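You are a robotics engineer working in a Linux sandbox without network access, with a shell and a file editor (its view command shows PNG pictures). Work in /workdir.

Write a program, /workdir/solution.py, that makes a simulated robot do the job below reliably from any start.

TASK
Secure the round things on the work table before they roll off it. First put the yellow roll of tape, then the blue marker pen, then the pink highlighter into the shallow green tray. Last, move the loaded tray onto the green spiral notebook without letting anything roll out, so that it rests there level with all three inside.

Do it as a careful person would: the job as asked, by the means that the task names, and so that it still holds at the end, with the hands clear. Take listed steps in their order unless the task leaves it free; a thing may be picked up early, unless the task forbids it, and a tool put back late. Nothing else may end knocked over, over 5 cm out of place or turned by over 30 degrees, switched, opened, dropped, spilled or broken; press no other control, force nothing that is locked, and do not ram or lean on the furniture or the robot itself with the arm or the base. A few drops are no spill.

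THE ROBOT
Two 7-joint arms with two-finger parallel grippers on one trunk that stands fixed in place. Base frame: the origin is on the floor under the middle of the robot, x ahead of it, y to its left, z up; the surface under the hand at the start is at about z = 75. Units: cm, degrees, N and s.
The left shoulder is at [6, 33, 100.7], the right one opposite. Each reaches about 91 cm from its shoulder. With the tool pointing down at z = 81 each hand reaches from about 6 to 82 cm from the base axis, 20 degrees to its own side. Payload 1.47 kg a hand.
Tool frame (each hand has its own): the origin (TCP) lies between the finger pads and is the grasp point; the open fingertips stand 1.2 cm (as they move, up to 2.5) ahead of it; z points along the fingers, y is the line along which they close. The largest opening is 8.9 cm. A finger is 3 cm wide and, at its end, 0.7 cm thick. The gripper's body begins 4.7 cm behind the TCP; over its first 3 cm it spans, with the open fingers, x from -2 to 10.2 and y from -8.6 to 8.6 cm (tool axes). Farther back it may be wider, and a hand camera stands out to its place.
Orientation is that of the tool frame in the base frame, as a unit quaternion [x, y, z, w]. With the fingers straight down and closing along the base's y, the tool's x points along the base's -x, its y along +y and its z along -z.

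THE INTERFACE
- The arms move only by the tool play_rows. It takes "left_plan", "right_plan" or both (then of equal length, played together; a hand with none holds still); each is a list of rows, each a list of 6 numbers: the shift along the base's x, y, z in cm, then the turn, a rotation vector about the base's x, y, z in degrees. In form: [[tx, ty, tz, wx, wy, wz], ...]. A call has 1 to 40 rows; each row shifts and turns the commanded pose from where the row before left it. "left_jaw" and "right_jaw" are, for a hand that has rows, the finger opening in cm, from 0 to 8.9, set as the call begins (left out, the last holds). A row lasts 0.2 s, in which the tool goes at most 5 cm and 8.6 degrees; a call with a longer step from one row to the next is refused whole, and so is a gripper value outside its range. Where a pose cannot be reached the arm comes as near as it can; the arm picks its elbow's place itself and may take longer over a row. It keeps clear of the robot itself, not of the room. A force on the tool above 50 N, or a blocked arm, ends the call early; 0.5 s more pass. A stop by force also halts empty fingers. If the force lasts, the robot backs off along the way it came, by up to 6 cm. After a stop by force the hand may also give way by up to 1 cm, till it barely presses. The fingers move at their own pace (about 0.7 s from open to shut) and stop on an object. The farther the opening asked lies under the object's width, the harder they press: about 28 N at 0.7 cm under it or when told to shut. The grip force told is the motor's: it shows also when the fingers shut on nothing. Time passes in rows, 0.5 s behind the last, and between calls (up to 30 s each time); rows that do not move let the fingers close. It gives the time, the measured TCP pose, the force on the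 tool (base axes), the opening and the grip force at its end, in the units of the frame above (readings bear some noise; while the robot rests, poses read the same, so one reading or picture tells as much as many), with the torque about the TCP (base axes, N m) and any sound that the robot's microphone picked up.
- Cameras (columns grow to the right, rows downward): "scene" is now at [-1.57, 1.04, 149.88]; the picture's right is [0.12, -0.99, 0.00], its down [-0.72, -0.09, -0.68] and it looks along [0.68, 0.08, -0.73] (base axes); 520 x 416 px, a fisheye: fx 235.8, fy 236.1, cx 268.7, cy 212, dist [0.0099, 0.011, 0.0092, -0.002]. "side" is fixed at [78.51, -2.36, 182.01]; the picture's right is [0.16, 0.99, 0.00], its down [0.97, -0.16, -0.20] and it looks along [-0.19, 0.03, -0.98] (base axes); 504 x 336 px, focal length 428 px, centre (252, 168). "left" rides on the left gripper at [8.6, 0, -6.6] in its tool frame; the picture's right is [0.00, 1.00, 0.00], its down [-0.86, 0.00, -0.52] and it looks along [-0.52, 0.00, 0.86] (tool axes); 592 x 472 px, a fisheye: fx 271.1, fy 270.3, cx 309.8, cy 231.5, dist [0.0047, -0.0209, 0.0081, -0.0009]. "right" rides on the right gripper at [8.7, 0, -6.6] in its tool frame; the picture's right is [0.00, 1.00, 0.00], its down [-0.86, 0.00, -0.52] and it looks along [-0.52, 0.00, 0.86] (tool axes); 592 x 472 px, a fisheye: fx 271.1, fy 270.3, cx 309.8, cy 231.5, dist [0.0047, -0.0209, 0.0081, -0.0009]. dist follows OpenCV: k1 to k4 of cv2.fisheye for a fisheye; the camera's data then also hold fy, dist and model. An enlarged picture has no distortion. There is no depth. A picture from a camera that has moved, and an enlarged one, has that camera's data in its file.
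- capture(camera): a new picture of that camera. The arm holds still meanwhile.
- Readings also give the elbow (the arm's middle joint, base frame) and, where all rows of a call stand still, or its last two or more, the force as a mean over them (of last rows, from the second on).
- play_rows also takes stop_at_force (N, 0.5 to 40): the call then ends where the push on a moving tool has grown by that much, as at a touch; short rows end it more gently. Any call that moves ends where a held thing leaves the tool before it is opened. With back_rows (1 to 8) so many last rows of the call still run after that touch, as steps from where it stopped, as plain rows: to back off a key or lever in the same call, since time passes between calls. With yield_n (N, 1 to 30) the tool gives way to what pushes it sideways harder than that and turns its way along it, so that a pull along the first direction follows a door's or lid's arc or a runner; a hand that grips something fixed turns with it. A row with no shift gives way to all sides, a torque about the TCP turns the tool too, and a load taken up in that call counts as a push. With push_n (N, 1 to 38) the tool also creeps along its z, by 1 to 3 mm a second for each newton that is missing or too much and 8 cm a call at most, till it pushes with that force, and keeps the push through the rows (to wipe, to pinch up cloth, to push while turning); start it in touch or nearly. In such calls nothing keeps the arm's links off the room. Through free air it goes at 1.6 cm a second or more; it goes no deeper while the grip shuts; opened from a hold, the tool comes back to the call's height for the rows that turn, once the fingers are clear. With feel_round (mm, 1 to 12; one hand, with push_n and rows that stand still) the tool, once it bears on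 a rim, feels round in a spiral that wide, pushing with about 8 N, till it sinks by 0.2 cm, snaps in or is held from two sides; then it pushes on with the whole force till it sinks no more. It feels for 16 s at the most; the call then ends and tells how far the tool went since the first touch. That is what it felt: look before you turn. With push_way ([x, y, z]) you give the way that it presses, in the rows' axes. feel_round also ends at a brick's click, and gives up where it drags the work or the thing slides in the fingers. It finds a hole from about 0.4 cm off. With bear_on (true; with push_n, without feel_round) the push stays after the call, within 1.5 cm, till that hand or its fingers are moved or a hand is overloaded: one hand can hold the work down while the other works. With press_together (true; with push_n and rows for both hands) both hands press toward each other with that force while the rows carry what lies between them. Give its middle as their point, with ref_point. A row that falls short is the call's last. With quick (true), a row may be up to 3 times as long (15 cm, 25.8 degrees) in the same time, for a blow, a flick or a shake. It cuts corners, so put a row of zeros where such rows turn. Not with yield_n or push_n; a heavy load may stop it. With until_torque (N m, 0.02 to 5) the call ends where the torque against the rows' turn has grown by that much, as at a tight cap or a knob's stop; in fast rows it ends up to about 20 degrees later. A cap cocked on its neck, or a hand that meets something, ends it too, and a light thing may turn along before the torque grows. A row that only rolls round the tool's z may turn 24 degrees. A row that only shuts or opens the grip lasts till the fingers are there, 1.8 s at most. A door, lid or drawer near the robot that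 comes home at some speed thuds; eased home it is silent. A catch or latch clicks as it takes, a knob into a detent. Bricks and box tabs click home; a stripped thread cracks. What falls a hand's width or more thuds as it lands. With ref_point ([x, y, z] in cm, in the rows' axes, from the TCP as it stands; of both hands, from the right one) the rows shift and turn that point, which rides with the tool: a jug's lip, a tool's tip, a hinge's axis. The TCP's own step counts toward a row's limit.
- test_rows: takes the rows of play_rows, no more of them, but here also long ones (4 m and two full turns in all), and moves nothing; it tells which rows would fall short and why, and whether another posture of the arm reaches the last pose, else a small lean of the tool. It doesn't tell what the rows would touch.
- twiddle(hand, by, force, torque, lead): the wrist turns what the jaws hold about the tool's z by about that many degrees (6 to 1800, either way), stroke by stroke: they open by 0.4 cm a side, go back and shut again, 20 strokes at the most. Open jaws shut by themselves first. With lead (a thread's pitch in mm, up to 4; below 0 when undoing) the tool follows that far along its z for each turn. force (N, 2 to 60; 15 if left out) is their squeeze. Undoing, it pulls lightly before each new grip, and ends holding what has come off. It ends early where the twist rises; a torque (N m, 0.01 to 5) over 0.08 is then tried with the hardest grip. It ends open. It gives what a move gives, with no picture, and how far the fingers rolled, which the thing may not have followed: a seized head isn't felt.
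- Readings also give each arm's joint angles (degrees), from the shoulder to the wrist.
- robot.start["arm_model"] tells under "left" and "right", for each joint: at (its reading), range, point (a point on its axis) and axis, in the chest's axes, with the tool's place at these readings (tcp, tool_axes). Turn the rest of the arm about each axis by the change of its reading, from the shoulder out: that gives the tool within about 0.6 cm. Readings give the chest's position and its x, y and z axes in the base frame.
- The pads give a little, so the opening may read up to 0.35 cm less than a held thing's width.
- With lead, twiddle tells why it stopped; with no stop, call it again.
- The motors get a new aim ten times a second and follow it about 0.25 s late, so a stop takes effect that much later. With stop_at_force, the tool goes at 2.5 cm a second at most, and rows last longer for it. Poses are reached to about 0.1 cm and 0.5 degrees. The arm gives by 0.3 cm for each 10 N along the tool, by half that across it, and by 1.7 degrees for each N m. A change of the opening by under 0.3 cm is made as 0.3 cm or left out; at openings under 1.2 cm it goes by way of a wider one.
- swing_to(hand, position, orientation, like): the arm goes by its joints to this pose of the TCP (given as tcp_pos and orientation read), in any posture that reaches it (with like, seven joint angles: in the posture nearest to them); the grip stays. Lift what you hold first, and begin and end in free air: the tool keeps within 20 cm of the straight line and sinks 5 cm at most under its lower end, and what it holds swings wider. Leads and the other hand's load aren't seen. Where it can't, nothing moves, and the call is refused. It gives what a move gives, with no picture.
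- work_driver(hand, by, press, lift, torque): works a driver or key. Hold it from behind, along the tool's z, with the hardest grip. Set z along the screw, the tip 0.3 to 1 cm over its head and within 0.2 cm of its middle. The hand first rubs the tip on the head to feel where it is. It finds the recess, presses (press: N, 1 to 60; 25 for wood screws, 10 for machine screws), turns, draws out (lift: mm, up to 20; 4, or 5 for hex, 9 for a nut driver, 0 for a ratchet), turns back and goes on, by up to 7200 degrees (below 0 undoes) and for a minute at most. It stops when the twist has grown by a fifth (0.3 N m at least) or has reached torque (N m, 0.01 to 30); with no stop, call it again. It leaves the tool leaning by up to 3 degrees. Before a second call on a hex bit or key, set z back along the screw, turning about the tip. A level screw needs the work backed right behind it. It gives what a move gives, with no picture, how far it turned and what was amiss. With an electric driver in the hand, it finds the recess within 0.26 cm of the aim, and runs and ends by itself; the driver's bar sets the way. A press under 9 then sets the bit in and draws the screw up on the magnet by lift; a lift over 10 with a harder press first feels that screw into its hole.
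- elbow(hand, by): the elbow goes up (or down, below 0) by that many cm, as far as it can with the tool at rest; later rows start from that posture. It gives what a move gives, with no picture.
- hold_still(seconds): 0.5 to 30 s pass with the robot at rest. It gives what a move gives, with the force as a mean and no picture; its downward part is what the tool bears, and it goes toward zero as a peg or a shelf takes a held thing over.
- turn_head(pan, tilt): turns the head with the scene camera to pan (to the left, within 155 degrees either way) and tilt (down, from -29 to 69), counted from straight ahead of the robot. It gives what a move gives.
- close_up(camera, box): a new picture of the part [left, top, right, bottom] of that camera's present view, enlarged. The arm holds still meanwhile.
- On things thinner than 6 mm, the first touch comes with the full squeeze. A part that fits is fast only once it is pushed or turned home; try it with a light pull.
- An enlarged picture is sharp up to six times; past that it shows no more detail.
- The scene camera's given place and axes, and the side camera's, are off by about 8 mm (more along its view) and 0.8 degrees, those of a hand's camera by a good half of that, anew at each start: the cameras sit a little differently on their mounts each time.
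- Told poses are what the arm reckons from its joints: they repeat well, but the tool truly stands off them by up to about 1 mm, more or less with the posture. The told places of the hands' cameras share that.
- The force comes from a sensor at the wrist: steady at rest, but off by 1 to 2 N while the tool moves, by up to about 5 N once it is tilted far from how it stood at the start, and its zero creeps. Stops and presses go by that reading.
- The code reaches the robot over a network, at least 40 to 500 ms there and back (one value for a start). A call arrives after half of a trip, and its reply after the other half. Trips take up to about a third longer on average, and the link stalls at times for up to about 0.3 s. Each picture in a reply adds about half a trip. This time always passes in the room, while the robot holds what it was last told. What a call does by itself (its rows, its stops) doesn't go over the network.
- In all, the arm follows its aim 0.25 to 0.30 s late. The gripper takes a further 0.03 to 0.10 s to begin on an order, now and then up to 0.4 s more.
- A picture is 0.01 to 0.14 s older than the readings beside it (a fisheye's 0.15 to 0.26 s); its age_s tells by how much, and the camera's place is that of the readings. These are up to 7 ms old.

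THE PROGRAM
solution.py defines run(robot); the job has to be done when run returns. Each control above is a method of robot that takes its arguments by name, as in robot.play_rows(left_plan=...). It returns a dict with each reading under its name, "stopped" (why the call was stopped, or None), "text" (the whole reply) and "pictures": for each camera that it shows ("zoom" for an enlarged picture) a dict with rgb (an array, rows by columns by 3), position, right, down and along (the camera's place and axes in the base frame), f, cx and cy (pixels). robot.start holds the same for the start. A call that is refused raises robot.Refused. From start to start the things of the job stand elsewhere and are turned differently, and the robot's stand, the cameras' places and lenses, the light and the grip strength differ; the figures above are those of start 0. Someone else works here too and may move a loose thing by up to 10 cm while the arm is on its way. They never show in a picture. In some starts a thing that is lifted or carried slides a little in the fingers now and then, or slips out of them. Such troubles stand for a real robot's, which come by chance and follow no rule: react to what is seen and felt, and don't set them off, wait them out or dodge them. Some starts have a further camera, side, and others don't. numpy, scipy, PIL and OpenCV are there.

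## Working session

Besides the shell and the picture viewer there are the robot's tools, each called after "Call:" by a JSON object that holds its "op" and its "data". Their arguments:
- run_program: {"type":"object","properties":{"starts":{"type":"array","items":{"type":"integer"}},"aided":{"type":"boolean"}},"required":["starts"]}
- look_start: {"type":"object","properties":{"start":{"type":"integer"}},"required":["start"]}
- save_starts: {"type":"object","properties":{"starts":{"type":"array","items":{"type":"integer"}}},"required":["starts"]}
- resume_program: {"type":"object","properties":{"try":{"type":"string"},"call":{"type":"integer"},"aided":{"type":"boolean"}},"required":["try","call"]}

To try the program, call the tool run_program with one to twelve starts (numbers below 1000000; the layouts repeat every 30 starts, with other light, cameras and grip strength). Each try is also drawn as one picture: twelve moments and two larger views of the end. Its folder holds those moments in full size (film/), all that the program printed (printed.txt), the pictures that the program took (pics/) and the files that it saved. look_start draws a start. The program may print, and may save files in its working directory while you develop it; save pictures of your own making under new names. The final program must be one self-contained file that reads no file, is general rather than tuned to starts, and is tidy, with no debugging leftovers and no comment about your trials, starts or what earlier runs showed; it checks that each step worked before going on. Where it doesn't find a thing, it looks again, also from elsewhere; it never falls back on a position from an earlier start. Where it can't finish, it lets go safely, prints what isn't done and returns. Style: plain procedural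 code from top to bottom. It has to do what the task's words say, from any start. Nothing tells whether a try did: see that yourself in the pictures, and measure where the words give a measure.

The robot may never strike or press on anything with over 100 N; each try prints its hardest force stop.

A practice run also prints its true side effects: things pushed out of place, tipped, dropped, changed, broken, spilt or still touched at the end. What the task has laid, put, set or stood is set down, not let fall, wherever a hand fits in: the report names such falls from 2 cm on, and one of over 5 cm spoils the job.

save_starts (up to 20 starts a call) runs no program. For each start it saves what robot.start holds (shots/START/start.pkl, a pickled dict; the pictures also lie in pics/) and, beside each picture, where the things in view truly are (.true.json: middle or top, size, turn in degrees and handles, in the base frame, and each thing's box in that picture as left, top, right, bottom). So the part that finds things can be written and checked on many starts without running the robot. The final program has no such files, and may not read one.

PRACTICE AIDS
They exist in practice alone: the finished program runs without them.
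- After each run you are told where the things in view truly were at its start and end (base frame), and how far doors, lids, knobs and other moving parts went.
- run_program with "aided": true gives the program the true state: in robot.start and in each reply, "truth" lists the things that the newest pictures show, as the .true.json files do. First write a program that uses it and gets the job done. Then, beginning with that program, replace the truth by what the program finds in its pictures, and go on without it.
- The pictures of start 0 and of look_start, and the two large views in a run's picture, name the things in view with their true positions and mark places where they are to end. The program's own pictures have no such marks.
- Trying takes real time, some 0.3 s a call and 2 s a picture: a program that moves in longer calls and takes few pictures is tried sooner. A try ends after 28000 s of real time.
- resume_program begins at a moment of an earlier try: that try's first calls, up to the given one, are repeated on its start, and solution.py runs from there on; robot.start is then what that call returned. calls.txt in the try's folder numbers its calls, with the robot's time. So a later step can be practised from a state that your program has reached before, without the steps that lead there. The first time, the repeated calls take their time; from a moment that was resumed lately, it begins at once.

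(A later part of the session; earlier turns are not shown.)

```bash
cd /workdir && sed -n 1,420p main.py
```

```text
"""Put the tape, the marker and the highlighter into the tray, then set the tray on the notebook.

Things are found by colour and outline in the hand cameras' pictures, and looked at again before every touch.
A thing's pose is (x, y, yaw). A hand's pose is (x, y, z, yaw, tilt, roll): at (yaw, 0, 0) the fingers point down
and the camera stands toward yaw; tilt swings the fingers toward the camera's side. Units: cm, degrees, N.
"""
import itertools

import cv2
import numpy as np
from scipy.optimize import minimize
from scipy.spatial.transform import Rotation

HANDS = ("left", "right")
SIDE = {"left": 1, "right": -1}
OTHER = {"left": "right", "right": "left"}
ITEMS = ("tape", "marker", "highlighter")

# Heights, and outlines as (half length, half width, corner radius).
TABLE = 75.0
TRAY_FLOOR, TRAY_RIM, TRAY_WALL, NOTEBOOK_TOP = 0.5, 2.5, 0.4, 1.3
SHAPE = {"tape": (3.1, 3.1, 3.1), "marker": (6.75, 0.92, 0.4), "highlighter": (6.1, 0.85, 0.4),
         "tray": (10.0, 7.0, 1.3), "notebook": (10.5, 7.6, 0.2), "cloth": (7.25, 7.25, 0.1)}
TRAY_INSIDE = (9.6, 6.6, 0.9)
# The turn after which a thing looks the same again.
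SYMMETRY = {"tape": 1, "marker": 360, "highlighter": 180, "tray": 180, "notebook": 180, "cloth": 90}
# The slices (height, inset) that make up a thing's silhouette, the middle one first.
SLICES = {"tape": [(0.95, 0), (0.1, 0), (1.85, 0)], "marker": [(0.9, 0), (0.26, 0.26), (1.54, 0.26)],
          "highlighter": [(0.85, 0), (0.25, 0.25), (1.45, 0.25)], "tray": [(1.5, 0), (0.6, 0), (2.45, 0)],
          "notebook": [(1.3, 0)], "cloth": [(0.1, 0)]}
# A packing in the tray's frame that leaves room for the fingers, also at the middle of both long walls.
SLOTS = {"tape": (5.3, -2.5, 0), "marker": (-0.1, 3.2, 9), "highlighter": (-3.0, -2.0, 29)}

# Colours as (log red/green, log blue/green), measured against the gripper's white housing.
COLOURS = {"yellow": (0.17, -1.0), "pink": (0.42, 0.13), "blue": (-0.3, 0.48), "white": (0.0, -0.01),
           "mint": (-0.14, -0.05), "green": (-0.52, -0.48), "sky": (-0.2, 0.2), "wood": (0.1, -0.31)}
LABEL = {colour: i for i, colour in enumerate(["unseen", "dark", *COLOURS])}
PAINT = {"tape": "yellow", "marker": "blue", "highlighter": "pink", "tray": "mint", "notebook": "green",
         "cloth": "sky"}
# The stretches along a pen that are white: the marker's barrel, and either end of the highlighter.
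WHITE_PARTS = {"marker": [(-6.0, 1.9)], "highlighter": [(-7.0, -5.0), (5.0, 7.0)]}
# How far the seen edge of a thing may lie off its outline.
SLACK = {"tape": 0.15, "marker": 0.15, "highlighter": 0.15, "tray": 0.35, "notebook": 0.35, "cloth": 0.6}

CAMERA = np.array([8.65, 0, -6.65])
# Balls (x, y, z, radius) in the tool frame that stand in for the hand and the wrist.
HAND_BALLS = np.array([(0, 0, -2, 3), (0, 3, -6.5, 3.2), (0, -3, -6.5, 3.2), (7, 0, -7.5, 3.5),
                       (0, 0, -12, 5), (0, 0, -18, 5), (0, 0, -24, 6)])
# The space over the back of the table that is left to the desk lamp's head, as its lowest and highest corner.
LAMP_SPACE = np.array([(75.5, -19, 98), (120, 11, 130)])
# Places to survey the table from: x, distance to the hand's own side, z, tilt.
OUTLOOKS = ((59, 25, 118, 13), (48, 42, 112, 18), (62, 19, 108, 22))
WIDE_OPEN, PIN_OPENING = 8.9, 2.5
TIP_GAP = 0.3
CARRY = 3.8
FINGERS_DOWN = Rotation.from_quat([1, 0, 0, 0])
UP = np.array([0, 0, 1.0, 0, 0, 0])

readings = {}   # the robot's latest readings
cameras = {}    # hand: calibration of its camera
world = {}      # thing: pose
held = {}       # what is being carried, and how
bumps = []      # spots where the fingers ran into something
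fallen = set()  # things that were not put down as planned


class Trouble(Exception):
    """A step did not go as planned."""


# ---------------------------------------------------------------- geometry on the table

def wrap(angle, period=360):
    return (angle + period / 2) % period - period / 2


def grid(*axes):
    return np.stack(np.meshgrid(*axes, indexing="ij"), -1).reshape(-1, len(axes)).astype(float)


def square(centre, reach, step):
    steps = step * np.arange(-int(reach / step), int(reach / step) + 1)
    return centre[:2] + grid(steps, steps).reshape(len(steps), len(steps), 2)


def with_last(points, value):
    return np.concatenate([points, np.broadcast_to(np.asarray(value)[..., None], points.shape[:-1] + (1,))], -1)


def to_base(points, pose):
    c, s = np.cos(np.radians(pose[..., 2])), np.sin(np.radians(pose[..., 2]))
    u, v = points[..., 0], points[..., 1]
    return np.stack([pose[..., 0] + c * u - s * v, pose[..., 1] + s * u + c * v], -1)


def to_local(points, pose):
    c, s = np.cos(np.radians(pose[..., 2])), np.sin(np.radians(pose[..., 2]))
    x, y = points[..., 0] - pose[..., 0], points[..., 1] - pose[..., 1]
    return np.stack([c * x + s * y, c * y - s * x], -1)


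def compose(frame, local):
    return with_last(to_base(local, frame), frame[..., 2] + local[..., 2])


def relative(pose, frame):
    return with_last(to_local(pose, frame), pose[..., 2] - frame[..., 2])


def apart(a, b):
    return np.linalg.norm(a[..., :2] - b[..., :2], axis=-1)


def distance(points, pose, shape):
    """Signed distance of points from an outline, below zero inside it."""
    q = np.abs(to_local(points, pose)) - [shape[0] - shape[2], shape[1] - shape[2]]
    return np.linalg.norm(np.maximum(q, 0), axis=-1) + np.minimum(q.max(-1), 0) - shape[2]


def outline(name):
    a, b, _ = SHAPE[name]
    if name == "tape":
        angles = np.linspace(0, 2 * np.pi, 20, endpoint=False)
        return a * np.c_[np.cos(angles), np.sin(angles)]
    return np.r_[grid(np.linspace(-a, a, 11), [-b, b]), grid([-a, a], np.arange(1.5 - b, b - 1, 1.5))]


def finger_outline(opening):
    return grid([-1.5, 0, 1.5], [-opening / 2 - 0.7, -opening / 2, opening / 2, opening / 2 + 0.7])


def gap(name, pose, other):
    """The least distance from a thing at this pose (or these poses) to another thing."""
    return distance(to_base(outline(name), pose[..., None, :]), world[other], SHAPE[other]).min(-1)


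def in_tray(name, pose=None):
    points = to_base(outline(name), world[name] if pose is None else pose)
    return distance(points, world["tray"], TRAY_INSIDE).max() < 0.8


def stowed(name):
    """Whether an item lies on the tray's floor, and neither across the rim nor on an earlier item."""
    axis = to_base(grid(np.linspace(-5.5, 5.5, 23), [0]), world[name])
    return in_tray(name) and all(distance(axis, world[other], SHAPE[other]).min() > 0
                                 for other in ITEMS[:ITEMS.index(name)])


def on_notebook():
    return apart(world["tray"], world["notebook"]) < 2.2


def on_cloth():
    return "cloth" in world and gap("cloth", world["cloth"], "tray") < 0.5 and level("tray", world["tray"]) == TABLE


def level(name, pose):
    """The height at which a thing lies if it is at this pose."""
    if held.get("name") == name:
        return hand_pose(held["hand"])[2] - held["drop"]
    if name in ITEMS and "tray" in world and gap(name, pose, "tray") < -0.5:
        return level("tray", world["tray"]) + (TRAY_FLOOR if in_tray(name, pose) else 1.5)
    if name not in ("notebook", "cloth") and "notebook" in world:
        if distance(pose, world["notebook"], SHAPE["notebook"]) < 0:
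            return TABLE + NOTEBOOK_TOP
        if gap(name, pose, "notebook") < -1:
            return TABLE + NOTEBOOK_TOP / 2
    return TABLE


def set_pose(name, pose):
    """Record a thing's pose; what lies in the tray goes along with it."""
    if name == "tray" and name in world:
        for item in ITEMS:
            if item in world and item != held.get("name") and in_tray(item):
                world[item] = compose(pose, relative(world[item], world["tray"]))
    world[name] = pose


# ---------------------------------------------------------------- the arms

def shoulder(hand):
    return np.array([6, 33 * SIDE[hand], 100.7])


def nearest_hand(name):
    return min(HANDS, key=lambda hand: apart(world[name], shoulder(hand)))


def bearing(hand, point):
    way = point[..., :2] - shoulder(hand)[:2]
    return np.degrees(np.arctan2(way[..., 1], way[..., 0]))


def unwind(hand, pose):
    """The same pose with its yaw counted from the arm's own direction, which keeps the wrist from winding up."""
    pose = np.array(pose, float)
    pose[..., 3] = bearing(hand, pose) + wrap(pose[..., 3] - bearing(hand, pose))
    return pose


def orientation(pose):
    return Rotation.from_euler("ZXY", pose[..., [3, 5, 4]] * [1, 1, -1], degrees=True) * FINGERS_DOWN


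def hand_pose(hand):
    turn = Rotation.from_quat(readings[hand + "_orientation"]) * FINGERS_DOWN
    yaw, roll, pitch = turn.as_euler("ZXY", degrees=True)
    return unwind(hand, [*readings[hand + "_tcp_pos"], yaw, -pitch, roll])


def tip_ahead(opening):
    return np.interp(opening, [0, 1.8, 3, 4.5, 6, 7.2, 8.9], [2.42, 2.49, 2.46, 2.35, 2.1, 1.8, 1.25])


def tip_spot(hand):
    """Where the fingertips are over the table, as (x, y, yaw)."""
    pose = hand_pose(hand)
    tips = pose[:3] + orientation(pose).apply([0, 0, tip_ahead(readings[hand + "_gripper_width"])])
    return np.array([tips[0], tips[1], pose[3]])


def tool_poses(spots, height, tilt, roll, opening):
    """Hand poses with the fingertips at these spots and their lowest corner at this height."""
    poses = np.zeros(spots.shape[:-1] + (6,))
    poses[..., [0, 1, 3]] = spots
    poses[..., 2] = height + 1.5 * np.sin(np.radians(abs(tilt))) + (opening / 2 + 0.7) * np.sin(np.radians(abs(roll)))
    poses[..., 4:] = tilt, roll
    poses[..., :3] -= orientation(poses).apply([0, 0, tip_ahead(opening)])
    return poses


def wrist(hand, pose):
    """Where the wrist is: behind the hand, and set off toward the shoulder."""
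    axis = orientation(pose).apply([0, 0, 1])
    behind = pose[..., :3] - 24.7 * axis
    way = shoulder(hand) - behind
    across = way - (way * axis).sum(-1, keepdims=True) * axis
    return behind + 7.6 * across / np.linalg.norm(across, axis=-1, keepdims=True)


def stretch(hand, pose):
    """The distance from shoulder to wrist that a pose needs; the straight arm gives 64.9."""
    return np.linalg.norm(wrist(hand, pose) - shoulder(hand), axis=-1)


def hand_balls(poses):
    return poses[..., None, :3] + HAND_BALLS[:, :3] @ np.swapaxes(orientation(poses).as_matrix(), -1, -2)


def intrusion(poses):
    """How deep the hand reaches into the lamp's space."""
    balls = hand_balls(poses)
    outside_by = np.maximum(LAMP_SPACE[0] - balls, balls - LAMP_SPACE[1]).max(-1)
    return np.maximum(HAND_BALLS[:, 3] - outside_by, 0).max(-1)


def strain(hand, pose):
    """How awkward it is to work at a pose and lift from it; infinite out of reach."""
    reach = stretch(hand, pose + CARRY * UP)
    twist = np.abs(wrap(pose[..., 3] - bearing(hand, pose)))
    cost = 0.15 * np.maximum(reach - 60, 0) + 0.2 * (twist / 90) ** 2 + np.abs(pose[..., 4:]) @ [0.012, 0.03]
    return np.where((reach < 64) & (twist < 150), cost + 0.4 * intrusion(pose + CARRY * UP), np.inf)


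def drawn_back(hand, pose):
    """A pose drawn back to the hand's own side till it is in reach and, if it is high up, clear of the lamp."""
    pose, home = np.array(pose, float), np.array([6, 55 * SIDE[hand]])
    while (stretch(hand, pose) > 63 or (pose[2] > TABLE + 10 and intrusion(pose) > 0)) and apart(pose, home) > 20:
        pose[:2] += 0.5 * (home - pose[:2]) / apart(pose, home)
    return pose


def arm_balls(hand, poses):
    """The centres and radii of balls that stand in for a hand and its forearm."""
    start = wrist(hand, poses)[..., None, :]
    forearm = start + np.array([[0], [0.13], [0.26], [0.4]]) * (shoulder(hand) + [0, 0, 15] - start)
    return np.concatenate([hand_balls(poses), forearm], -2), np.r_[HAND_BALLS[:, 3], [5.5] * 4]


def room_between(balls, other_balls):
    """The clearance between one arm in each of its poses and the other arm in all of its poses."""
    spans = np.linalg.norm(balls[0][:, None, :, None] - other_balls[0][:, None], axis=-1)
    return (spans - balls[1][:, None] - other_balls[1]).min((1, 2, 3))


def rows_between(start, goal, parts, pivot=(0, 0, 0)):
    """Rows that carry the pivot (in the tool frame) along a straight line."""
    poses = start + parts[:, None] * (goal - start)
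    turns = orientation(poses)
    arms = turns.apply(pivot)
    places = poses[:, :3] + arms[0] + parts[:, None] * (arms[-1] - arms[0]) - arms
    return np.c_[np.diff(places, axis=0), (turns[1:] * turns[:-1].inv()).as_rotvec(degrees=True)]


def note(reply):
    readings.update({key: value for key, value in reply.items() if key.startswith(HANDS)})
    return reply


def play(robot, hand, rows, jaw=None, **options):
    """Play rows; tells why they were stopped, if they were."""
    if jaw is not None:
        options[hand + "_jaw"] = float(jaw)
    for first in range(0, len(rows), 40):
        reply = note(robot.play_rows(**{hand + "_plan": rows[first:first + 40].tolist()}, **options))
        if reply["stopped"]:
            return reply["stopped"]
    return None


def slipped():
    return bool(held) and readings[held["hand"] + "_gripper_width"] < held["least_width"]


def move(robot, hand, goal, jaw=None, step=4.0, turn=7.5, pivot=(0, 0, 0)):
    """Go straight to a pose, easing in and out, with at most this step and turn in a row."""
    start, goal = hand_pose(hand), unwind(hand, goal)
    if jaw is None and np.abs(goal - start).max() < 0.05:
        return
    fine = rows_between(start, goal, np.linspace(0, 1, 21), pivot)
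    count = 3 + int(20 * (np.linalg.norm(fine.reshape(-1, 2, 3), axis=2) / [step, turn]).max())
    pace = np.minimum(np.minimum(np.arange(1, count + 1), np.arange(count, 0, -1)), 3)
    stopped = play(robot, hand, rows_between(start, goal, np.r_[0, np.cumsum(pace)] / pace.sum(), pivot), jaw)
    if slipped():
        raise Trouble(f"the {held['name']} slipped out of the fingers")
    miss = hand_pose(hand) - goal
    if stopped or np.linalg.norm(miss[:3]) > 1 or np.abs(wrap(miss[3:])).max() > 4:
        raise Trouble(f"the {hand} hand did not get where it should ({stopped or 'out of reach'})")


def reachable(robot, hand, poses):
    rows, start = [], hand_pose(hand)
    for pose in poses:
        goal = unwind(hand, pose)
        rows += rows_between(start, goal, np.linspace(0, 1, 3 + int(abs(goal[3] - start[3]) / 60))).tolist()
        start = goal
    try:
        return "fall short" not in robot.test_rows(**{hand + "_plan": rows})["text"]
    except robot.Refused:
        return False


def set_jaw(robot, hand, opening):
    play(robot, hand, np.zeros((4, 6)), min(opening, WIDE_OPEN))
    return readings[hand + "_gripper_width"]


def lower(robot, hand, z):
    """Sink until something is touched, as expected at height z; tells how much higher that was."""
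    quick = max(0, int((hand_pose(hand)[2] - z - 0.6) / 0.25))
    play(robot, hand, np.outer([-0.25] * quick + [-0.12] * 26, UP), stop_at_force=3.5)
    return hand_pose(hand)[2] - z


def rise(robot, hand):
    """Take an empty hand up from the table, if it is near it; from under the lamp it backs out on the way."""
    pose = hand_pose(hand)
    low, high = (drawn_back(hand, pose + (TABLE + height - pose[2]) * UP) for height in (9, 18))
    for goal in [low, high - 7.5 * UP, high] if apart(low, high) > 2 else [low, high]:
        if hand_pose(hand)[2] < goal[2] - 1:
            step = 1.5 if goal is low else 3.0
            try:
                move(robot, hand, goal, step=step)
            except Trouble:
                move(robot, hand, goal, step=step)


def swing(robot, hand, pose):
    """Go to a pose in free air with the elbow up and the forearm untwisted."""
    turn = -SIDE[hand] * float(bearing(hand, pose))
    note(robot.swing_to(hand=hand, position=pose[:3].tolist(), orientation=orientation(pose).as_quat().tolist(),
                        like=[turn, 20, 0, 110, 0, 100, turn]))


def travel(robot, hand, pose):
    """Take an empty hand to a pose high over the table, and open it."""
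    rise(robot, hand)
    if np.abs(hand_pose(hand) - unwind(hand, pose)).max() < 1 and readings[hand + "_gripper_width"] > 8.5:
        return
    try:
        move(robot, hand, pose, jaw=WIDE_OPEN)
    except Trouble:
        swing(robot, hand, pose)


def outlook(hand, number=0):
    x, y, z, tilt = OUTLOOKS[number]
    return np.array([x, SIDE[hand] * y, z, 0, tilt, 0], float)


def park(robot, hand):
    travel(robot, hand, np.array([48, 46 * SIDE[hand], 108, 0, 0, 0], float))


# ---------------------------------------------------------------- pictures

def project(view, points):
    """The pixels of base-frame points in a fisheye picture."""
    q = (points - view["position"]) @ np.array([view["right"], view["down"], view["along"]]).T
    radius = np.hypot(q[..., 0], q[..., 1]) + 1e-9
    angle = np.minimum(np.arctan2(radius, q[..., 2]), 1.6)
    bent = angle * np.polyval([*view["dist"][::-1], 1], angle ** 2) / radius
    return q[..., :2] * bent[..., None] * [view["f"], view["fy"]] + [view["cx"], view["cy"]]


def sample(image, view, points, method=cv2.INTER_NEAREST):
    """What an image of this view shows at base-frame points."""
    pixels = project(view, points).reshape(-1, 2).astype(np.float32)
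    padded = np.r_[pixels, np.zeros((1000 - len(pixels) % 1000, 2), np.float32)].reshape(-1, 1000, 2)
    values = cv2.remap(image, padded, None, method).reshape((-1,) + image.shape[2:])
    return values[:len(pixels)].reshape(points.shape[:-1] + image.shape[2:])


def from_tool(hand, points):
    return points @ Rotation.from_quat(readings[hand + "_orientation"]).as_matrix().T + readings[hand + "_tcp_pos"]


def smoothed(picture):
    return cv2.GaussianBlur(picture["rgb"].astype(np.float32), (0, 0), 0.8)
```

```bash
cd /workdir && sed -n 420,800p main.py
```

```text
    return cv2.GaussianBlur(picture["rgb"].astype(np.float32), (0, 0), 0.8)


def tint(rgb):
    return np.log((rgb[..., [0, 2]] + 2) / (rgb[..., [1]] + 2))


def mount_error(hand, pictures):
    """How far the camera sits off its told place (tool axes), from where it sees the dark fingertips."""
    brightness = np.log(np.clip(np.max([smoothed(picture).mean(2) for picture in pictures], 0), 25, 90))
    opening = readings[hand + "_gripper_width"]
    y, z = opening / 2, tip_ahead(opening) - 0.3
    edges = np.array([(1.5, y + t, z, 0, 0, 1) for t in np.linspace(0.1, 0.6, 6)]
                     + [(1.5, y + 0.7, z - t, 0, 1, 0) for t in np.linspace(0.2, 1.4, 6)]
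                     + [(t, y, z, 0, -1, 0) for t in np.linspace(-1.2, 1.2, 6)])
    points, outward = np.hsplit(np.r_[edges, edges * [1, -1, 1, 1, -1, 1]], 2)
    error = np.zeros(3)
    for step, count in ((0.12, 15), (0.03, 6)):
        errors = error + grid(*[step * np.arange(-count, count + 1)] * 3)
        beside, within = (sample(brightness, pictures[-1], from_tool(hand, points + off * outward - errors[:, None]),
                                 cv2.INTER_LINEAR) for off in (step + 0.05, -step - 0.05))
        contrast = (beside - within).mean(1)
        error = errors[contrast.argmax()]
    return error if contrast.max() > 0.3 else np.zeros(3)


def calibrate(robot, hand):
    """Measure a hand camera's place, what white looks like in it, and the colour of the table."""
    pictures = []
    for lean in (27, 0):
        move(robot, hand, outlook(hand) + [0, 0, 0, 0, lean, 0], jaw=WIDE_OPEN)
        pictures.append(note(robot.capture(camera=hand))["pictures"][hand])
    rgb = smoothed(pictures[-1])
    housing = np.r_[rgb[-17:, 170:220], rgb[-17:, 400:450]].reshape(-1, 3)
    white = tint(np.median(housing[housing.sum(1) >= np.median(housing.sum(1))], 0))
    patch = with_last(grid(np.arange(47, 70), np.arange(-22, 23) + 8 * SIDE[hand]), TABLE)
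    seen = sample(tint(rgb), pictures[-1], patch) - white
    wood = np.median(seen[apart(seen, np.array(COLOURS["wood"])).argsort()[:len(seen) * 3 // 5]], 0)
    cameras[hand] = {"error": mount_error(hand, pictures), "white": white, "wood": wood}


def make_view(hand, picture):
    """A picture with its camera's true place and a colour label for every pixel."""
    camera, rgb = cameras[hand], smoothed(picture)
    view = dict(picture, position=picture["position"] + from_tool(hand, camera["error"]) - readings[hand + "_tcp_pos"])
    tints = tint(rgb) - camera["white"]
    shaded_wood = 0.65 * camera["wood"]
    palette = np.array([*dict(COLOURS, wood=camera["wood"]).values(), shaded_wood], np.float32)
    nearest = np.linalg.norm(tints[:, :, None] - palette, axis=-1).argmin(-1)
    labels = np.minimum(nearest + LABEL["dark"] + 1, LABEL["wood"]).astype(np.uint8)
    light = rgb.max(2) / np.median(rgb[100:280, 130:490].max(2))
    labels[(light < 0.15) | ((light < 0.33) & (np.linalg.norm(tints, axis=2) < 0.1))] = LABEL["dark"]
    rows, columns = np.indices(labels.shape)
    labels[(np.hypot(columns - view["cx"], rows - view["cy"]) > 290) | (rows > len(labels) - 65)] = LABEL["unseen"]
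    opening = readings[hand + "_gripper_width"]
    for side, part in itertools.product((-1, 1), (((-0.1, 0.9), (1.7, 1.6), (4, 1.8)), ((3.5, 2.4), (6.5, 5.5)))):
        corners = [(x, side * (opening / 2 + out), tip_ahead(opening) - back)
                   for back, thickness in part for x in (-1.6, 1.6) for out in (0, thickness)]
        hull = cv2.convexHull(project(view, from_tool(hand, np.array(corners))).round().astype(np.int32))
        cv2.fillConvexPoly(labels, hull, LABEL["unseen"])
    view["labels"] = labels
    return view


def look(robot, hand):
    return make_view(hand, note(robot.capture(camera=hand))["pictures"][hand])


def labels_at(view, points, height):
    return sample(view["labels"], view, with_last(points, height))


def on_white_part(name, points, pose):
    along = to_local(points, pose)[..., 0]
    return np.any([(along > first) & (along < last) for first, last in WHITE_PARTS[name]], 0)


def votes(name, labels, points, pose):
    """For each label: above 0 if it speaks for the thing, below 0 if against, 0 if it may be hiding it."""
    table = np.full(len(LABEL), -1.0)
    hiding = ["white"] if name in ITEMS else ["yellow", "pink", "blue", "white", "mint"]
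    table[[LABEL[colour] for colour in ["unseen", "dark", *hiding]]] = 0
    table[LABEL[PAINT[name]]] = 1
    weights = table[labels]
    if name in WHITE_PARTS:
        pale = on_white_part(name, points, pose)
        weights = np.where(labels == LABEL["white"], np.where(pale, 0.2, -0.2), weights)
        if name == "marker":
            weights[labels == LABEL["sky"]] = 0.2
            weights[pale & np.isin(labels, [LABEL["blue"], LABEL["dark"]])] = -0.5
        else:
            weights[labels == LABEL["dark"]] = -0.2
    return weights


def search(name, view, centre, reach):
    """The pose near a centre at which a thing's pattern fits a view best, roughly."""
    step, shape = 0.4, SHAPE[name]
    band = max(1.0, 0.35 * shape[1])
    size = np.hypot(*shape[:2]) + band + 0.8
    cells, pattern = square(centre, reach + size, step), square(np.zeros(2), size, step)
    labels = labels_at(view, cells, TABLE + 0.5 + SLICES[name][0][0])
    best_score, best = -np.inf, None
    for yaw in np.arange(0, SYMMETRY[name], 7.5):
        turned = np.array([0, 0, yaw])
        edge = distance(pattern, turned, shape)
        inner, outer = (edge < 0) & (edge > -band), (edge > 0.4) & (edge < band + 0.4)
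        parts = [(PAINT[name], inner)]
        if name == "marker":
            barrel = on_white_part(name, pattern, turned)
            parts = [("blue", inner & ~barrel), ("white", inner & barrel)]
        score = np.prod([np.maximum(cv2.filter2D((labels == LABEL[colour]).astype(np.float32), -1,
                                                 part / part.sum() - 0.8 * outer / outer.sum(),
                                                 borderType=cv2.BORDER_CONSTANT), 0) for colour, part in parts], 0)
        score[np.abs(cells - centre[:2]).max(-1) > reach] = -1
        if score.max() > best_score:
            best_score, best = score.max(), np.r_[cells.reshape(-1, 2)[score.argmax()], yaw]
    return best


def outside(name, rays, pose):
    """How far each sight line passes outside a thing's silhouette."""
    return (distance(rays, pose, SHAPE[name]) + np.array(SLICES[name])[:, 1:]).min(0)


def sight_lines(name, view, pose, step, band):
    """The sight lines near a thing's silhouette, as the points where they cut its slices, and their votes."""
    eye, slices = view["position"], level(name, pose) + np.array(SLICES[name])[:, 0]
    cells = grid(*[np.arange(-half - 3.5, half + 3.5, step) for half in SHAPE[name][:2]])
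    cells = to_base(cells, pose + [0, 0, 3])
    rays = eye[:2] + ((eye[2] - slices) / (eye[2] - slices[0]))[:, None, None] * (cells - eye[:2])
    near = np.abs(outside(name, rays, pose)) < band
    return rays[:, near], votes(name, labels_at(view, cells[near], slices[0]), cells[near], pose)


def fit(name, view, pose):
    """Refine a pose on the thing's silhouette."""
    scale = np.array([1, 1, 0 if name == "tape" else 57.3 / SHAPE[name][0]])
    for blur in (0.35, 0.2, 0.12):
        rays, weights = sight_lines(name, view, pose, blur, 0.5 + 3 * blur)

        def misfit(change):
            edge = outside(name, rays, pose + scale * change)
            return np.mean(weights * np.tanh(edge / blur)) + 0.004 * change @ change

        simplex = np.r_[np.zeros((1, 3)), 2 * blur * np.eye(3)]
        pose = pose + scale * minimize(misfit, np.zeros(3), method="Nelder-Mead",
                                       options={"initial_simplex": simplex, "xatol": 0.02, "fatol": 1e-4}).x
    return pose


def support(name, view, pose, slack):
    """The shares of a thing's outline that a view confirms and that it contradicts."""
    rays, weights = sight_lines(name, view, pose, 0.15, slack + 0.65)
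    edge = outside(name, rays, pose)
    inner, outer = weights[edge < -slack], weights[edge > slack]
    right = min(np.mean(inner > 0), np.mean(outer < 0))
    if name in WHITE_PARTS and np.mean(inner == 1) < 0.08:
        right = 0
    # The bed beside the table has the tray's colour, so that colour outside its outline proves nothing.
    return right, max(np.mean(inner < 0), 0 if name == "tray" else np.mean(outer == 1))


def locate(name, views, centre, reach):
    """Look for a thing where it was and round a centre, and record its pose; tells whether it was found."""
    finds = []
    for view in views:
        guesses = [(search(name, view, centre, reach), 0.0)] + ([(world[name], 0.15)] if name in world else [])
        for guess, trust in guesses:
            pose = fit(name, view, guess)
            right, wrong = support(name, view, pose, SLACK[name])
            covered = name in ("cloth", "notebook") and "tray" in world and apart(pose, world["tray"]) < 16
            if right - wrong > (0.12 if covered else 0.35 - trust) and wrong < 0.4 * right:
                finds.append((right - wrong + trust - 0.005 * apart(pose, view["position"]), pose))
    if finds:
        pose = max(finds, key=lambda find: find[0])[1]
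        if name in world:
            pose[2] = world[name][2] + wrap(pose[2] - world[name][2], SYMMETRY[name])
        set_pose(name, pose)
    return bool(finds)


def track(name, view):
    """Find a thing again near where it was; tells how far its ends have moved."""
    before = world[name]
    if not locate(name, [view], before, 14):
        raise Trouble(f"the {name} is not where it was")
    return apart(world[name], before) + SHAPE[name][0] * np.radians(abs(world[name][2] - before[2]))


def survey(robot):
    """Find all the things from high above, going on to other outlooks while one is missing."""
    missing, views = ["notebook", "tray", *ITEMS], []
    for number in range(len(OUTLOOKS)):
        for hand in sorted(HANDS, key=lambda hand: SIDE[hand] * hand_pose(hand)[1]):
            travel(robot, hand, outlook(hand, number))
        views += [look(robot, hand) for hand in HANDS]
        missing = [name for name in missing if not locate(name, views[-2:], np.array([60, 0]), 62)]
        if "notebook" in missing and "tray" not in missing and "notebook" in world and on_notebook():
            missing.remove("notebook")
        if not missing:
            locate("cloth", views, world["tray"], 25)
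            return views
    raise Trouble("cannot see the " + " or the ".join(missing))


def look_over(robot, hand, name):
    """Bring a camera over a thing, follow it if it has moved, and give the view."""
    park(robot, OTHER[hand])
    height = 21 if name in ITEMS else 27
    for _ in range(3):
        yaw = bearing(hand, world[name])
        for tilt in (10, 20, 30, 40):
            pose = np.array([0, 0, 0, yaw, tilt, 0], float)
            eye = to_base(np.array([-height * np.tan(np.radians(tilt - 13)), 0]), np.r_[world[name][:2], yaw])
            pose[:3] = np.r_[eye, TABLE + height] - orientation(pose).apply(CAMERA)
            if stretch(hand, pose) < 62:
                break
        travel(robot, hand, drawn_back(hand, pose))
        view = look(robot, hand)
        if track(name, view) < 4:
            break
    return view


def inspect_tray(robot):
    """Measure the tray, what is in it, and what it stands on."""
    loaded = [name for name in ITEMS if gap(name, world[name], "tray") < 0]
    hand = min(HANDS, key=lambda hand: apart(world["tray"], shoulder(hand))
               + 0.5 * apart(world["tray"], hand_pose(hand)))
    view = look_over(robot, hand, "tray")
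    for name in loaded:
        track(name, view)
    if gap("tray", world["tray"], "notebook") < 3:
        locate("notebook", [view], world["tray"], 20)
    if "cloth" not in world:
        locate("cloth", [view], world["tray"], 20)


def obstacles(views, centre, reach, step, ignored):
    """The points round a centre where there is something other than bare table or the ignored things."""
    cells = square(centre, reach, step).reshape(-1, 2)
    labels = np.array([labels_at(view, cells, TABLE + 1) for view in views])
    bare = np.isin(labels, [LABEL["wood"], LABEL["mint"]]).any(0) | (labels == LABEL["unseen"]).all(0)
    for name in ("cloth", *ignored):
        if name in world:
            edge = distance(cells, world[name], SHAPE[name])
            bare |= (edge < 0.6) & ((edge > -0.6) | (name != "tray"))
    for name in set(ITEMS) - set(ignored):
        bare &= distance(cells, world[name], SHAPE[name]) > 0
    if "tray" not in ignored:
        edge = distance(cells, world["tray"], SHAPE["tray"])
        bare &= (edge > 0) | (edge < -TRAY_WALL)
    return cells[~bare]


# ---------------------------------------------------------------- taking and putting down

def crowding(name, spots, opening, points):
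    """How badly fingers that come down at each spot would run into these points, or into the tray's wall."""
    local = np.abs(to_local(points, spots[:, None]))
    room = distance(local, np.array([0, opening / 2 + 0.35, 0]), (1.5, 0.35, 0))
    cost = 0.15 * np.maximum(0.5 - room, 0).sum(1)
    for bump in bumps:
        cost += 2 * ((apart(spots, bump) < 1.2) & (np.abs(wrap(spots[:, 2] - bump[2], 180)) < 15))
    if name in ITEMS:
        edge = distance(to_base(finger_outline(opening), spots[:, None]), world["tray"], SHAPE["tray"])
        at_wall = (edge.min(1) < 0.1) & (edge.max(1) > -TRAY_WALL - 0.1)
        on_rim = np.abs(distance(spots, world["tray"], SHAPE["tray"]) + TRAY_WALL / 2) < 0.4
        cost[at_wall] += np.where(on_rim, 2, np.inf)[at_wall]  # beside the wall, they would clamp it with the item
    return cost


def grip_width(name):
    return TRAY_WALL if name == "tray" else 2 * SHAPE[name][1]


def grip_pose(name, grip, tilt):
    """The hand's pose for a grip that is given in the thing's own frame."""
    floor = level(name, world[name]) + (TRAY_FLOOR if name == "tray" else 0)
    return tool_poses(compose(world[name], grip), floor + TIP_GAP, tilt, 0, grip_width(name))


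def grip_options(name, points=np.empty((0, 2))):
    """All the grips on a thing, each with its best opening and its cost among these obstacle points."""
    if name == "tape":
        along, yaw = grid([-1.2, 0, 1.2], np.arange(0, 360, 10)).T
        grips = np.c_[along * np.cos(np.radians(yaw)), along * np.sin(np.radians(yaw)), yaw]
    else:
        sides = [0] if name in ITEMS else np.array([-1, 1]) * (SHAPE["tray"][1] - TRAY_WALL / 2)
        reach = 4 if name in ITEMS else 7
        grips = grid(np.arange(-reach, reach + 1), sides, [0, 180])
        along = grips[:, 0]
    spares = np.array([1.8, 1.2, 0.8] if name in ITEMS else [1.4, 1.0, 0.7])
    costs = np.array([crowding(name, compose(world[name], grips), grip_width(name) + spare, points)
                      + 0.6 * (1.8 - spare) for spare in spares])
    return grips, grip_width(name) + spares[costs.argmin(0)], costs.min(0) + 0.1 * np.abs(along) + 0.03 * along ** 2


def take(robot, hand, name, grip, tilt, opening):
    """Take a last look from just above, feel down to what the thing lies on, grip it and lift it."""
    width = grip_width(name)
    move(robot, hand, grip_pose(name, grip, tilt) + CARRY * UP, jaw=opening)
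    may_lean = level(name, world[name]) > TABLE  # which would mislead so close a look
    if not may_lean and track(name, look(robot, hand)) > 2:
        raise Trouble(f"the {name} has moved")
    pose = grip_pose(name, grip, tilt)
    move(robot, hand, pose + 3.2 * UP)
    back_off = TIP_GAP + (tip_ahead(width) - tip_ahead(opening)) * np.cos(np.radians(tilt))
    if lower(robot, hand, pose[2] - back_off) > (1.3 if may_lean else 0.9):
        bumps.append(tip_spot(hand))
        raise Trouble(f"the fingers met something above the {name}")
    move(robot, hand, hand_pose(hand) + back_off * UP)
    reached = set_jaw(robot, hand, max(width - 0.9, 0))
    if not max(width - 0.55, 0.2) < reached < width + 0.5:
        set_jaw(robot, hand, opening)
        raise Trouble(f"the fingers did not close on the {name}")
    home = hand_pose(hand)
    held.update(drop=home[2] - level(name, world[name]), hand=hand, name=name, home=home,
                least_width=max(width - 0.65, 0.2), offset=relative(world[name], tip_spot(hand)))
    move(robot, hand, home + (CARRY if name in ITEMS else 3.3) * UP, step=1.2 if name in ITEMS else 0.8)


def release(robot):
    hand, name = held["hand"], held["name"]
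    set_pose(name, compose(tip_spot(hand), held["offset"]))
    held.clear()
    set_jaw(robot, hand, grip_width(name) + 0.9)
    rise(robot, hand)


def set_down(robot, pose):
    """Lower what is held to a pose by touch, and let go of it there."""
    hand, name = held["hand"], held["name"]
    early = lower(robot, hand, pose[2])
    if early > 1.4 and name in ITEMS:
        raise Trouble(f"the {name} came down on top of something")
    if early < -1:
        raise Trouble(f"the {name} found nothing to rest on")
    release(robot)


def let_go(robot):
    """After a mishap: put what is still held back where it came from, and lift both hands."""
    if held and not slipped():
        hand, home = held["hand"], held["home"]
        try:
            move(robot, hand, hand_pose(hand) + (home[2] + 3.3 - hand_pose(hand)[2]) * UP, step=1)
            move(robot, hand, home + 3.3 * UP, step=1.6, turn=4)
        except (Trouble, robot.Refused) as trouble:
            print(f"Setting down the {held['name']} on the spot: {trouble}.")
        if not slipped():
            lower(robot, hand, home[2])
    if held:
        fallen.add(held["name"])
        release(robot)
    for hand in HANDS:
        try:
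            rise(robot, hand)
        except Trouble:
            park(robot, OTHER[hand])
            rise(robot, hand)


# ---------------------------------------------------------------- an item into the tray

def slots():
    """The mirror image of the packing that suits what is in the tray, else the one handiest for the tape."""
    packings = [{name: compose(world["tray"], np.array(slot) * [a, b, a * b]) for name, slot in SLOTS.items()}
                for a, b in itertools.product((-1, 1), (-1, 1))]
    loaded = [name for name in ITEMS if stowed(name) and name != held.get("name")]
    return min(packings, key=lambda packing: 0.01 * apart(packing["tape"], shoulder("left"))
               + sum(apart(packing[name], world[name]) for name in loaded))


def tray_places(name, offset):
    """Spots for the fingertips that put an item held at this offset into the tray, with their costs."""
    turns = np.arange(-90, 90, 15 if name == "tape" else 5)
    poses = compose(world["tray"], grid(np.arange(-6.3, 6.4, 0.3), np.arange(-5.1, 5.2, 0.3), turns))
    poses = poses[distance(to_base(outline(name), poses[:, None]), world["tray"], TRAY_INSIDE).max(1) < -0.1]
    poses = np.r_[poses, poses + [0, 0, 180]]
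```

```bash
cd /workdir && sed -n 800,1200p main.py
```

```text
    poses = np.r_[poses, poses + [0, 0, 180]]
    spots = compose(poses, relative(np.zeros(3), offset))
    body = to_base(outline(name), poses[:, None])
    points = np.concatenate([body, to_base(finger_outline(grip_width(name) + 0.3), spots[:, None])], 1)
    room, room_later, packing = -distance(points, world["tray"], TRAY_INSIDE).max(1), 1.0, slots()
    for other in ITEMS:
        if other != name and in_tray(other):
            room = np.minimum(room, distance(points, world[other], SHAPE[other]).min(1))
        elif other != name:
            room_later = np.minimum(room_later, distance(body, packing[other], SHAPE[other]).min(1))
    astray = apart(poses, packing[name]) + (name != "tape") * np.abs(wrap(poses[:, 2] - packing[name][2], 180)) / 10
    costs = np.where(room > 0, 3 * np.maximum(0.7 - room, 0) + 0.5 * (1 - room_later) + 0.15 * astray, np.inf)
    best = costs.argsort()[:3000]
    return spots[best], costs[best]


def table_places(name, offset, hand, views):
    """Spots on the bare table, handy for the other hand, for an item that this one cannot take to the tray."""
    points = obstacles(views, np.array([55, 0]), 40, 1.0, [name])
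    centres = grid(np.arange(40, 72, 2), np.arange(-30, 31, 2))
    room = np.minimum(apart(centres[:, None], points).min(1), distance(centres, world["tray"], SHAPE["tray"]))
    costs = 2 * np.maximum(SHAPE[name][0] + 3 - room, 0) + 0.05 * apart(centres, shoulder(OTHER[hand]))
    poses = np.concatenate([with_last(centres, yaw) for yaw in (0, 180)])
    return compose(poses, relative(np.zeros(3), offset)), np.tile(costs, 2)


def placings(hand, name, places, floor, tilt):
    """The best hand pose for each lean of the wrist and each way round, as (cost, pose), cheapest first."""
    spots, costs = places
    options = []
    for roll in (0,) if name == "tape" else (0, -10, 10, -20, 20):
        poses = unwind(hand, tool_poses(spots, floor + TIP_GAP, tilt, roll, grip_width(name)))
        total = costs + strain(hand, poses)
        if held:
            total += 0.02 * apart(poses, hand_pose(hand)) + np.abs(poses[:, 3:] - hand_pose(hand)[3:]) @ [1e-3, 0, 3e-3]
        same_way = np.abs(wrap(poses[:, 3] - poses[total.argmin(), 3])) < 90
        for half in (same_way, ~same_way):
            if np.isfinite(total[half]).any():
                options.append((total[half].min(), poses[half][total[half].argmin()]))
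    return sorted(options, key=lambda option: option[0])


def item_plans(name, hands, points, places, floor):
    """Ways to take an item and put it at one of the places: (cost, hand, grip, tilt, opening, pose to put it)."""
    grips, openings, costs = grip_options(name, points)
    plans = []
    for hand, tilt in itertools.product(hands, (0, 10, 20, 30, 40)):
        total = costs + strain(hand, grip_pose(name, grips, tilt))
        options = placings(hand, name, places, floor, tilt) if np.isfinite(total.min()) else []
        for i, (cost, pose) in itertools.product(total.argsort()[:3], options[:2]):
            if np.isfinite(total[i]):
                plans.append((total[i] + cost, hand, grips[i], tilt, openings[i], pose))
    return sorted(plans, key=lambda plan: plan[0])


def take_item(robot, hand, name, places, floor):
    view = look_over(robot, hand, name)
    points = obstacles([view], world[name], 8, 0.25, [name])
    for _, _, grip, tilt, opening, place in item_plans(name, [hand], points, places, floor)[:20]:
        pick = grip_pose(name, grip, tilt)
        if reachable(robot, hand, [pick + CARRY * UP, pick, pick + CARRY * UP, place + CARRY * UP, place]):
            take(robot, hand, name, grip, tilt, opening)
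            return tilt
    raise Trouble(f"the {hand} hand cannot reach the {name}")


def carry_item(robot, places, floor, tilt):
    """Carry the held item to just above the best of the places; gives the pose that puts it down."""
    hand, name = held["hand"], held["name"]
    for _, pose in placings(hand, name, places, floor, tilt):
        if reachable(robot, hand, [pose + 3.2 * UP, pose]):
            move(robot, hand, pose + 3.2 * UP, step=2.5, turn=6)
            return pose
    raise Trouble(f"there is no place within reach for the {name}")


def pass_item(robot, name):
    """Lay an item where the other hand can take it."""
    views, hand = survey(robot), nearest_hand(name)
    tilt = take_item(robot, hand, name, table_places(name, np.zeros(3), hand, views), TABLE)
    set_down(robot, carry_item(robot, table_places(name, held["offset"], hand, views), TABLE, tilt))


def put_item(robot, name):
    """Put an item into the tray, or first do what is needed for that."""
    fallen.discard(name)
    if not np.isfinite(grip_options(name)[2].min()):
        if gap(name, world[name], "tray") > -1:
            make_room(robot, name)
        elif not stowed(name):
            raise Trouble(f"there is no room for the fingers round the {name}")
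        return
    places, floor = tray_places(name, np.zeros(3)), level("tray", world["tray"]) + TRAY_FLOOR
    plans = item_plans(name, HANDS, np.empty((0, 2)), places, floor)
    if not plans:
        pass_item(robot, name)
        return
    hand = plans[0][1]
    tilt = take_item(robot, hand, name, places, floor)
    seen_from = None
    for _ in range(5):
        pose = carry_item(robot, tray_places(name, held["offset"]), floor, tilt)
        if seen_from is not None and np.abs(pose - seen_from) @ [1, 1, 0, 0.1, 0, 0.1] < 3:
            set_down(robot, pose)
            return
        view, seen_from = look(robot, hand), pose
        right, wrong = support("tray", view, world["tray"], 0.7)
        if wrong > 0.1 + 0.2 * right:
            raise Trouble("the tray has moved")
        found = fit(name, view, compose(tip_spot(hand), held["offset"]))
        right, wrong = support(name, view, found, SLACK[name])
        if right > 0.2 and wrong < 0.4 * right:
            held["offset"] = relative(found, tip_spot(hand))
    raise Trouble(f"the {name} does not settle over the tray")


# ---------------------------------------------------------------- the tray onto the notebook

def tray_plans(hand, points, goals, goal_costs, floor):
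    """Ways to take the tray to one of the goals: (cost, grip, tilt, opening, pose to take it, pose to put it)."""
    grips, openings, costs = grip_options("tray", points)
    plans = []
    for tilt in (-10, 0, 10, 20, 30, 40):
        picks = unwind(hand, grip_pose("tray", grips, tilt))
        taking = costs + strain(hand, picks)
        for i in np.flatnonzero(np.isfinite(taking)):
            poses = unwind(hand, tool_poses(compose(goals, grips[i]), floor + TRAY_FLOOR + TIP_GAP, tilt, 0, TRAY_WALL))
            total = taking[i] + goal_costs + strain(hand, poses) + 0.001 * np.abs(poses[:, 3] - picks[i, 3])
            if np.isfinite(total.min()):
                plans.append((total.min(), grips[i], tilt, openings[i], picks[i], poses[total.argmin()]))
    return sorted(plans, key=lambda plan: plan[0])


def take_tray(robot, hand, plans):
    """Lift the tray by the first plan that the arm can follow; gives the pose that puts it down."""
    for _, grip, tilt, opening, pick, place in plans[:40]:
        if reachable(robot, hand, [pick + CARRY * UP, pick, pick + 3.3 * UP, place + 3 * UP, place]):
            take(robot, hand, "tray", grip, tilt, opening)
            return place
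    raise Trouble(f"the {hand} hand cannot reach the tray")


def carry_tray(robot, pose, step):
    """Carry the tray with its middle on a straight line."""
    hand = held["hand"]
    centre = np.r_[compose(tip_spot(hand), held["offset"])[:2], hand_pose(hand)[2]]
    pivot = orientation(hand_pose(hand)).inv().apply(centre - hand_pose(hand)[:3])
    move(robot, hand, pose, step=step, turn=4, pivot=pivot)
    set_pose("tray", compose(tip_spot(hand), held["offset"]))


def notebook_goals():
    """Poses for the tray on the notebook, with costs that favour the square and central one."""
    local = grid([-1, 0, 1], [-1, 0, 1], np.arange(0, 360, 15))
    return compose(world["notebook"], local), 1.5 * apart(local, np.zeros(2)) + 0.1 * np.abs(wrap(local[:, 2], 180))


def move_tray(robot):
    floor = TABLE + NOTEBOOK_TOP
    if gap("tray", world["tray"], "notebook") > 0:
        look_over(robot, "right", "notebook")
    view = look_over(robot, "right", "tray")
    points = obstacles([view], world["tray"], 13, 0.25, ["tray"])
    place = take_tray(robot, "right", tray_plans("right", points, *notebook_goals(), floor))
    for _ in range(3):
        carry_tray(robot, place + 2.2 * UP, 1.6)
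        travel(robot, "left", np.array([56, world["notebook"][1] + 50, 112, 0, 20, -30]))
        measured = world["notebook"]
        locate("notebook", [look(robot, "left")], measured, 14)
        if apart(world["notebook"], measured) < 2.5:
            world["notebook"] = measured
            set_down(robot, place)
            return
        goals, costs = notebook_goals()
        spots = compose(goals, relative(np.zeros(3), held["offset"]))
        poses = unwind("right", tool_poses(spots, floor + TRAY_FLOOR + TIP_GAP, place[4], 0, TRAY_WALL))
        costs = costs + strain("right", poses) + 0.002 * np.abs(poses[:, 3] - place[3])
        if not np.isfinite(costs.min()):
            break
        place = poses[costs.argmin()]
        park(robot, "left")
    raise Trouble("the notebook has moved away")


def clear_goals(views, name, room):
    """Poses for the tray on the bare table that leave a thing this much room, with their costs."""
    lengths, angles = grid(np.arange(2, 26), np.arange(0, 360, 9)).T
    shifts = lengths[:, None] * np.c_[np.cos(np.radians(angles)), np.sin(np.radians(angles))]
    goals = world["tray"] + with_last(shifts, 0)
    points = obstacles(views, world["tray"], 36, 1.0, ["tray"])
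    points = points[distance(points, world["tray"], SHAPE["tray"]) > 2]
    crowded = np.maximum(1.5 - distance(points, goals[:, None], SHAPE["tray"]), 0).sum(1)
    clear = distance(to_base(outline(name), world[name]), goals[:, None], SHAPE["tray"]).min(1)
    astride = np.maximum(1.5 - gap("tray", goals, "notebook"), 0)
    return goals, 0.2 * crowded + 2 * astride + 1.5 * np.maximum(room - clear, 0) + 0.1 * lengths


def make_room(robot, name):
    """Shift the tray a little, away from an item that lies too close to its wall to be gripped."""
    views, hand = survey(robot), nearest_hand("tray")
    points = obstacles([look_over(robot, hand, "tray")], world["tray"], 13, 0.25, ["tray"])
    place = take_tray(robot, hand, tray_plans(hand, points, *clear_goals(views, name, 2.5), TABLE))
    carry_tray(robot, place + 3 * UP, 0.8)
    set_down(robot, place)
    survey(robot)


def pin_options(hand):
    """The best poses in which fingertips hold the cloth down, clear of the lifted tray, with their costs."""
    centres = to_base(grid(np.arange(-6, 7), np.arange(-6, 7)), world["cloth"])
    spots = np.concatenate([with_last(centres, bearing(hand, centres) + twist) for twist in (-30, 0, 30)])
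    fingers = to_base(finger_outline(PIN_OPENING), spots[:, None])
    costs = np.maximum(distance(fingers, world["cloth"], SHAPE["cloth"]).max(1) + 1, 0)
    costs[distance(fingers, world["tray"], SHAPE["tray"]).min(1) < 1.2] = np.inf
    poses = np.concatenate([tool_poses(spots, TABLE, tilt, 0, PIN_OPENING) for tilt in (0, 10, 20, 30, 40)])
    balls = hand_balls(poses)
    room = np.hypot(np.maximum(distance(balls, world["tray"], SHAPE["tray"]), 0),
                    np.maximum(balls[..., 2] - TABLE - TRAY_RIM - 3.3, 0)) - HAND_BALLS[:, 3]
    costs = np.tile(costs, 5) + strain(hand, poses) + 2 * np.maximum(1 - room.min(1), 0)
    costs += 0.15 * apart(poses, world["cloth"])
    best = costs.argsort()[:300]
    return poses[best], costs[best]


def skew(pin, shift):
    """The cost of a pull that would swing the cloth round the pin, instead of stretching it straight."""
    edge = to_base(outline("cloth"), world["cloth"])
    line = edge[distance(edge, world["tray"], SHAPE["tray"]).argmin()] - pin[..., :2]
    angle = np.arctan2(shift[..., 1], shift[..., 0]) - np.arctan2(line[..., 1], line[..., 0])
    return 0.04 * np.maximum(np.abs(wrap(np.degrees(angle))) - 12, 0)


def drawing_plans(taker, views, points):
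    """Pairs of a pose that pins the cloth and a plan that draws the tray off it: (cost, taker, pose, plan)."""
    pins, pin_costs = pin_options(OTHER[taker])
    goals, costs = clear_goals(views, "cloth", 7)
    shifts = goals - world["tray"]
    costs += skew(pins[0], shifts) + 0.15 * np.maximum(2 - SIDE[taker] * shifts[:, 1], 0)  # away from the other arm
    pin_balls, pairs = arm_balls(OTHER[taker], pins), []
    for plan in tray_plans(taker, points, goals, costs, TABLE)[:100]:
        pick, place = plan[-2:]
        path = np.array([pick, pick + CARRY * UP, (pick + place) / 2 + 3 * UP, place + 3 * UP])
        room = room_between(pin_balls, arm_balls(taker, path))
        closeness = np.where(room > 0, 0.2 * np.maximum(6 - room, 0) + np.maximum(3 - room, 0), np.inf)
        total = plan[0] + pin_costs + closeness + skew(pins, place - pick)
        if np.isfinite(total.min()):
            pairs.append((total.min(), taker, pins[total.argmin()], plan))
    return pairs


def pin_cloth(robot, pairs):
    """Hold the cloth down; gives the other hand, and its plans for the tray that keep clear of this one."""
    for _, taker, pin, _ in pairs[:20]:
        holder = OTHER[taker]
        park(robot, taker)
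        if reachable(robot, holder, [pin + CARRY * UP, pin]):
            move(robot, holder, pin + CARRY * UP, jaw=PIN_OPENING)
            if lower(robot, holder, pin[2]) > 1:
                raise Trouble("the fingers met something above the cloth")
            play(robot, holder, np.zeros((6, 6)), push_n=16, push_way=[0, 0, -1], bear_on=True)
            return taker, [pair[3] for pair in pairs if pair[1] == taker]
    raise Trouble("the cloth is out of reach")


def free_tray(robot):
    """Draw the tray off the cloth, which would cling to it, while the cloth is held; tells whether that was done."""
    views = survey(robot)
    view = look_over(robot, "right", "tray")
    if not on_cloth():
        return False
    for name in ITEMS:
        track(name, view)
    points = obstacles([view], world["tray"], 13, 0.25, ["tray"])
    pairs = sorted((pair for hand in HANDS for pair in drawing_plans(hand, views, points)), key=lambda pair: pair[0])
    if not pairs:
        return False
    taker, plans = pin_cloth(robot, pairs)
    place = take_tray(robot, taker, plans)
    onward = np.r_[(place - held["home"])[:2] / apart(place, held["home"]), 0, 0, 0, 0]
    for extra in (0, 2, 4):
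        carry_tray(robot, place + extra * onward + 3 * UP, 0.8)
        pull = note(robot.hold_still(seconds=0.5))[taker + "_force"]
        if np.hypot(*pull[:2]) < 3:
            held["home"] = place
            play(robot, OTHER[taker], np.tile(1.3 * UP, (4, 1)))
            carry_tray(robot, place + 3 * UP, 0.8)
            set_down(robot, place)
            park(robot, taker)
            return True
    raise Trouble("the cloth does not come off the tray")


# ---------------------------------------------------------------- the job

def steps_left():
    if not all(name in world for name in ("tray", "notebook", *ITEMS)):
        return [*ITEMS, "tray"]
    return [name for name in ITEMS if name in fallen or not stowed(name)] + ([] if on_notebook() else ["tray"])


def run(robot):
    for record in (readings, cameras, world, held, bumps, fallen):
        record.clear()
    note(robot.start)
    lost, done, mishaps = True, False, 0
    for _ in range(30):
        try:
            if len(cameras) < len(HANDS):
                for hand in HANDS:
                    swing(robot, hand, outlook(hand))
                for hand in HANDS:
                    calibrate(robot, hand)
            if lost:
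                let_go(robot)
                survey(robot)
                lost = False
            inspect_tray(robot)
            steps = steps_left()
            done = not steps
            if done:
                break
            if steps[0] in ITEMS:
                put_item(robot, steps[0])
            elif not (on_cloth() and free_tray(robot)):
                move_tray(robot)
        except (Trouble, robot.Refused) as trouble:
            print(f"Looking again: {trouble}.")
            lost, mishaps = True, mishaps + 1
            if mishaps > 12:
                break
    try:
        let_go(robot)
        for hand in sorted(HANDS, key=lambda hand: SIDE[hand] * hand_pose(hand)[1]):
            park(robot, hand)
    except (Trouble, robot.Refused) as trouble:
        print(f"The hands are not parked: {trouble}.")
    if done:
        print("Done: the tray rests on the notebook with the tape, the marker and the highlighter in it.")
    else:
        undone = [f"the {name} into the tray" if name in ITEMS else "the tray onto the notebook"
                  for name in steps_left()]
        print("Not done:", ", ".join(undone) or "the last check of the result")
```

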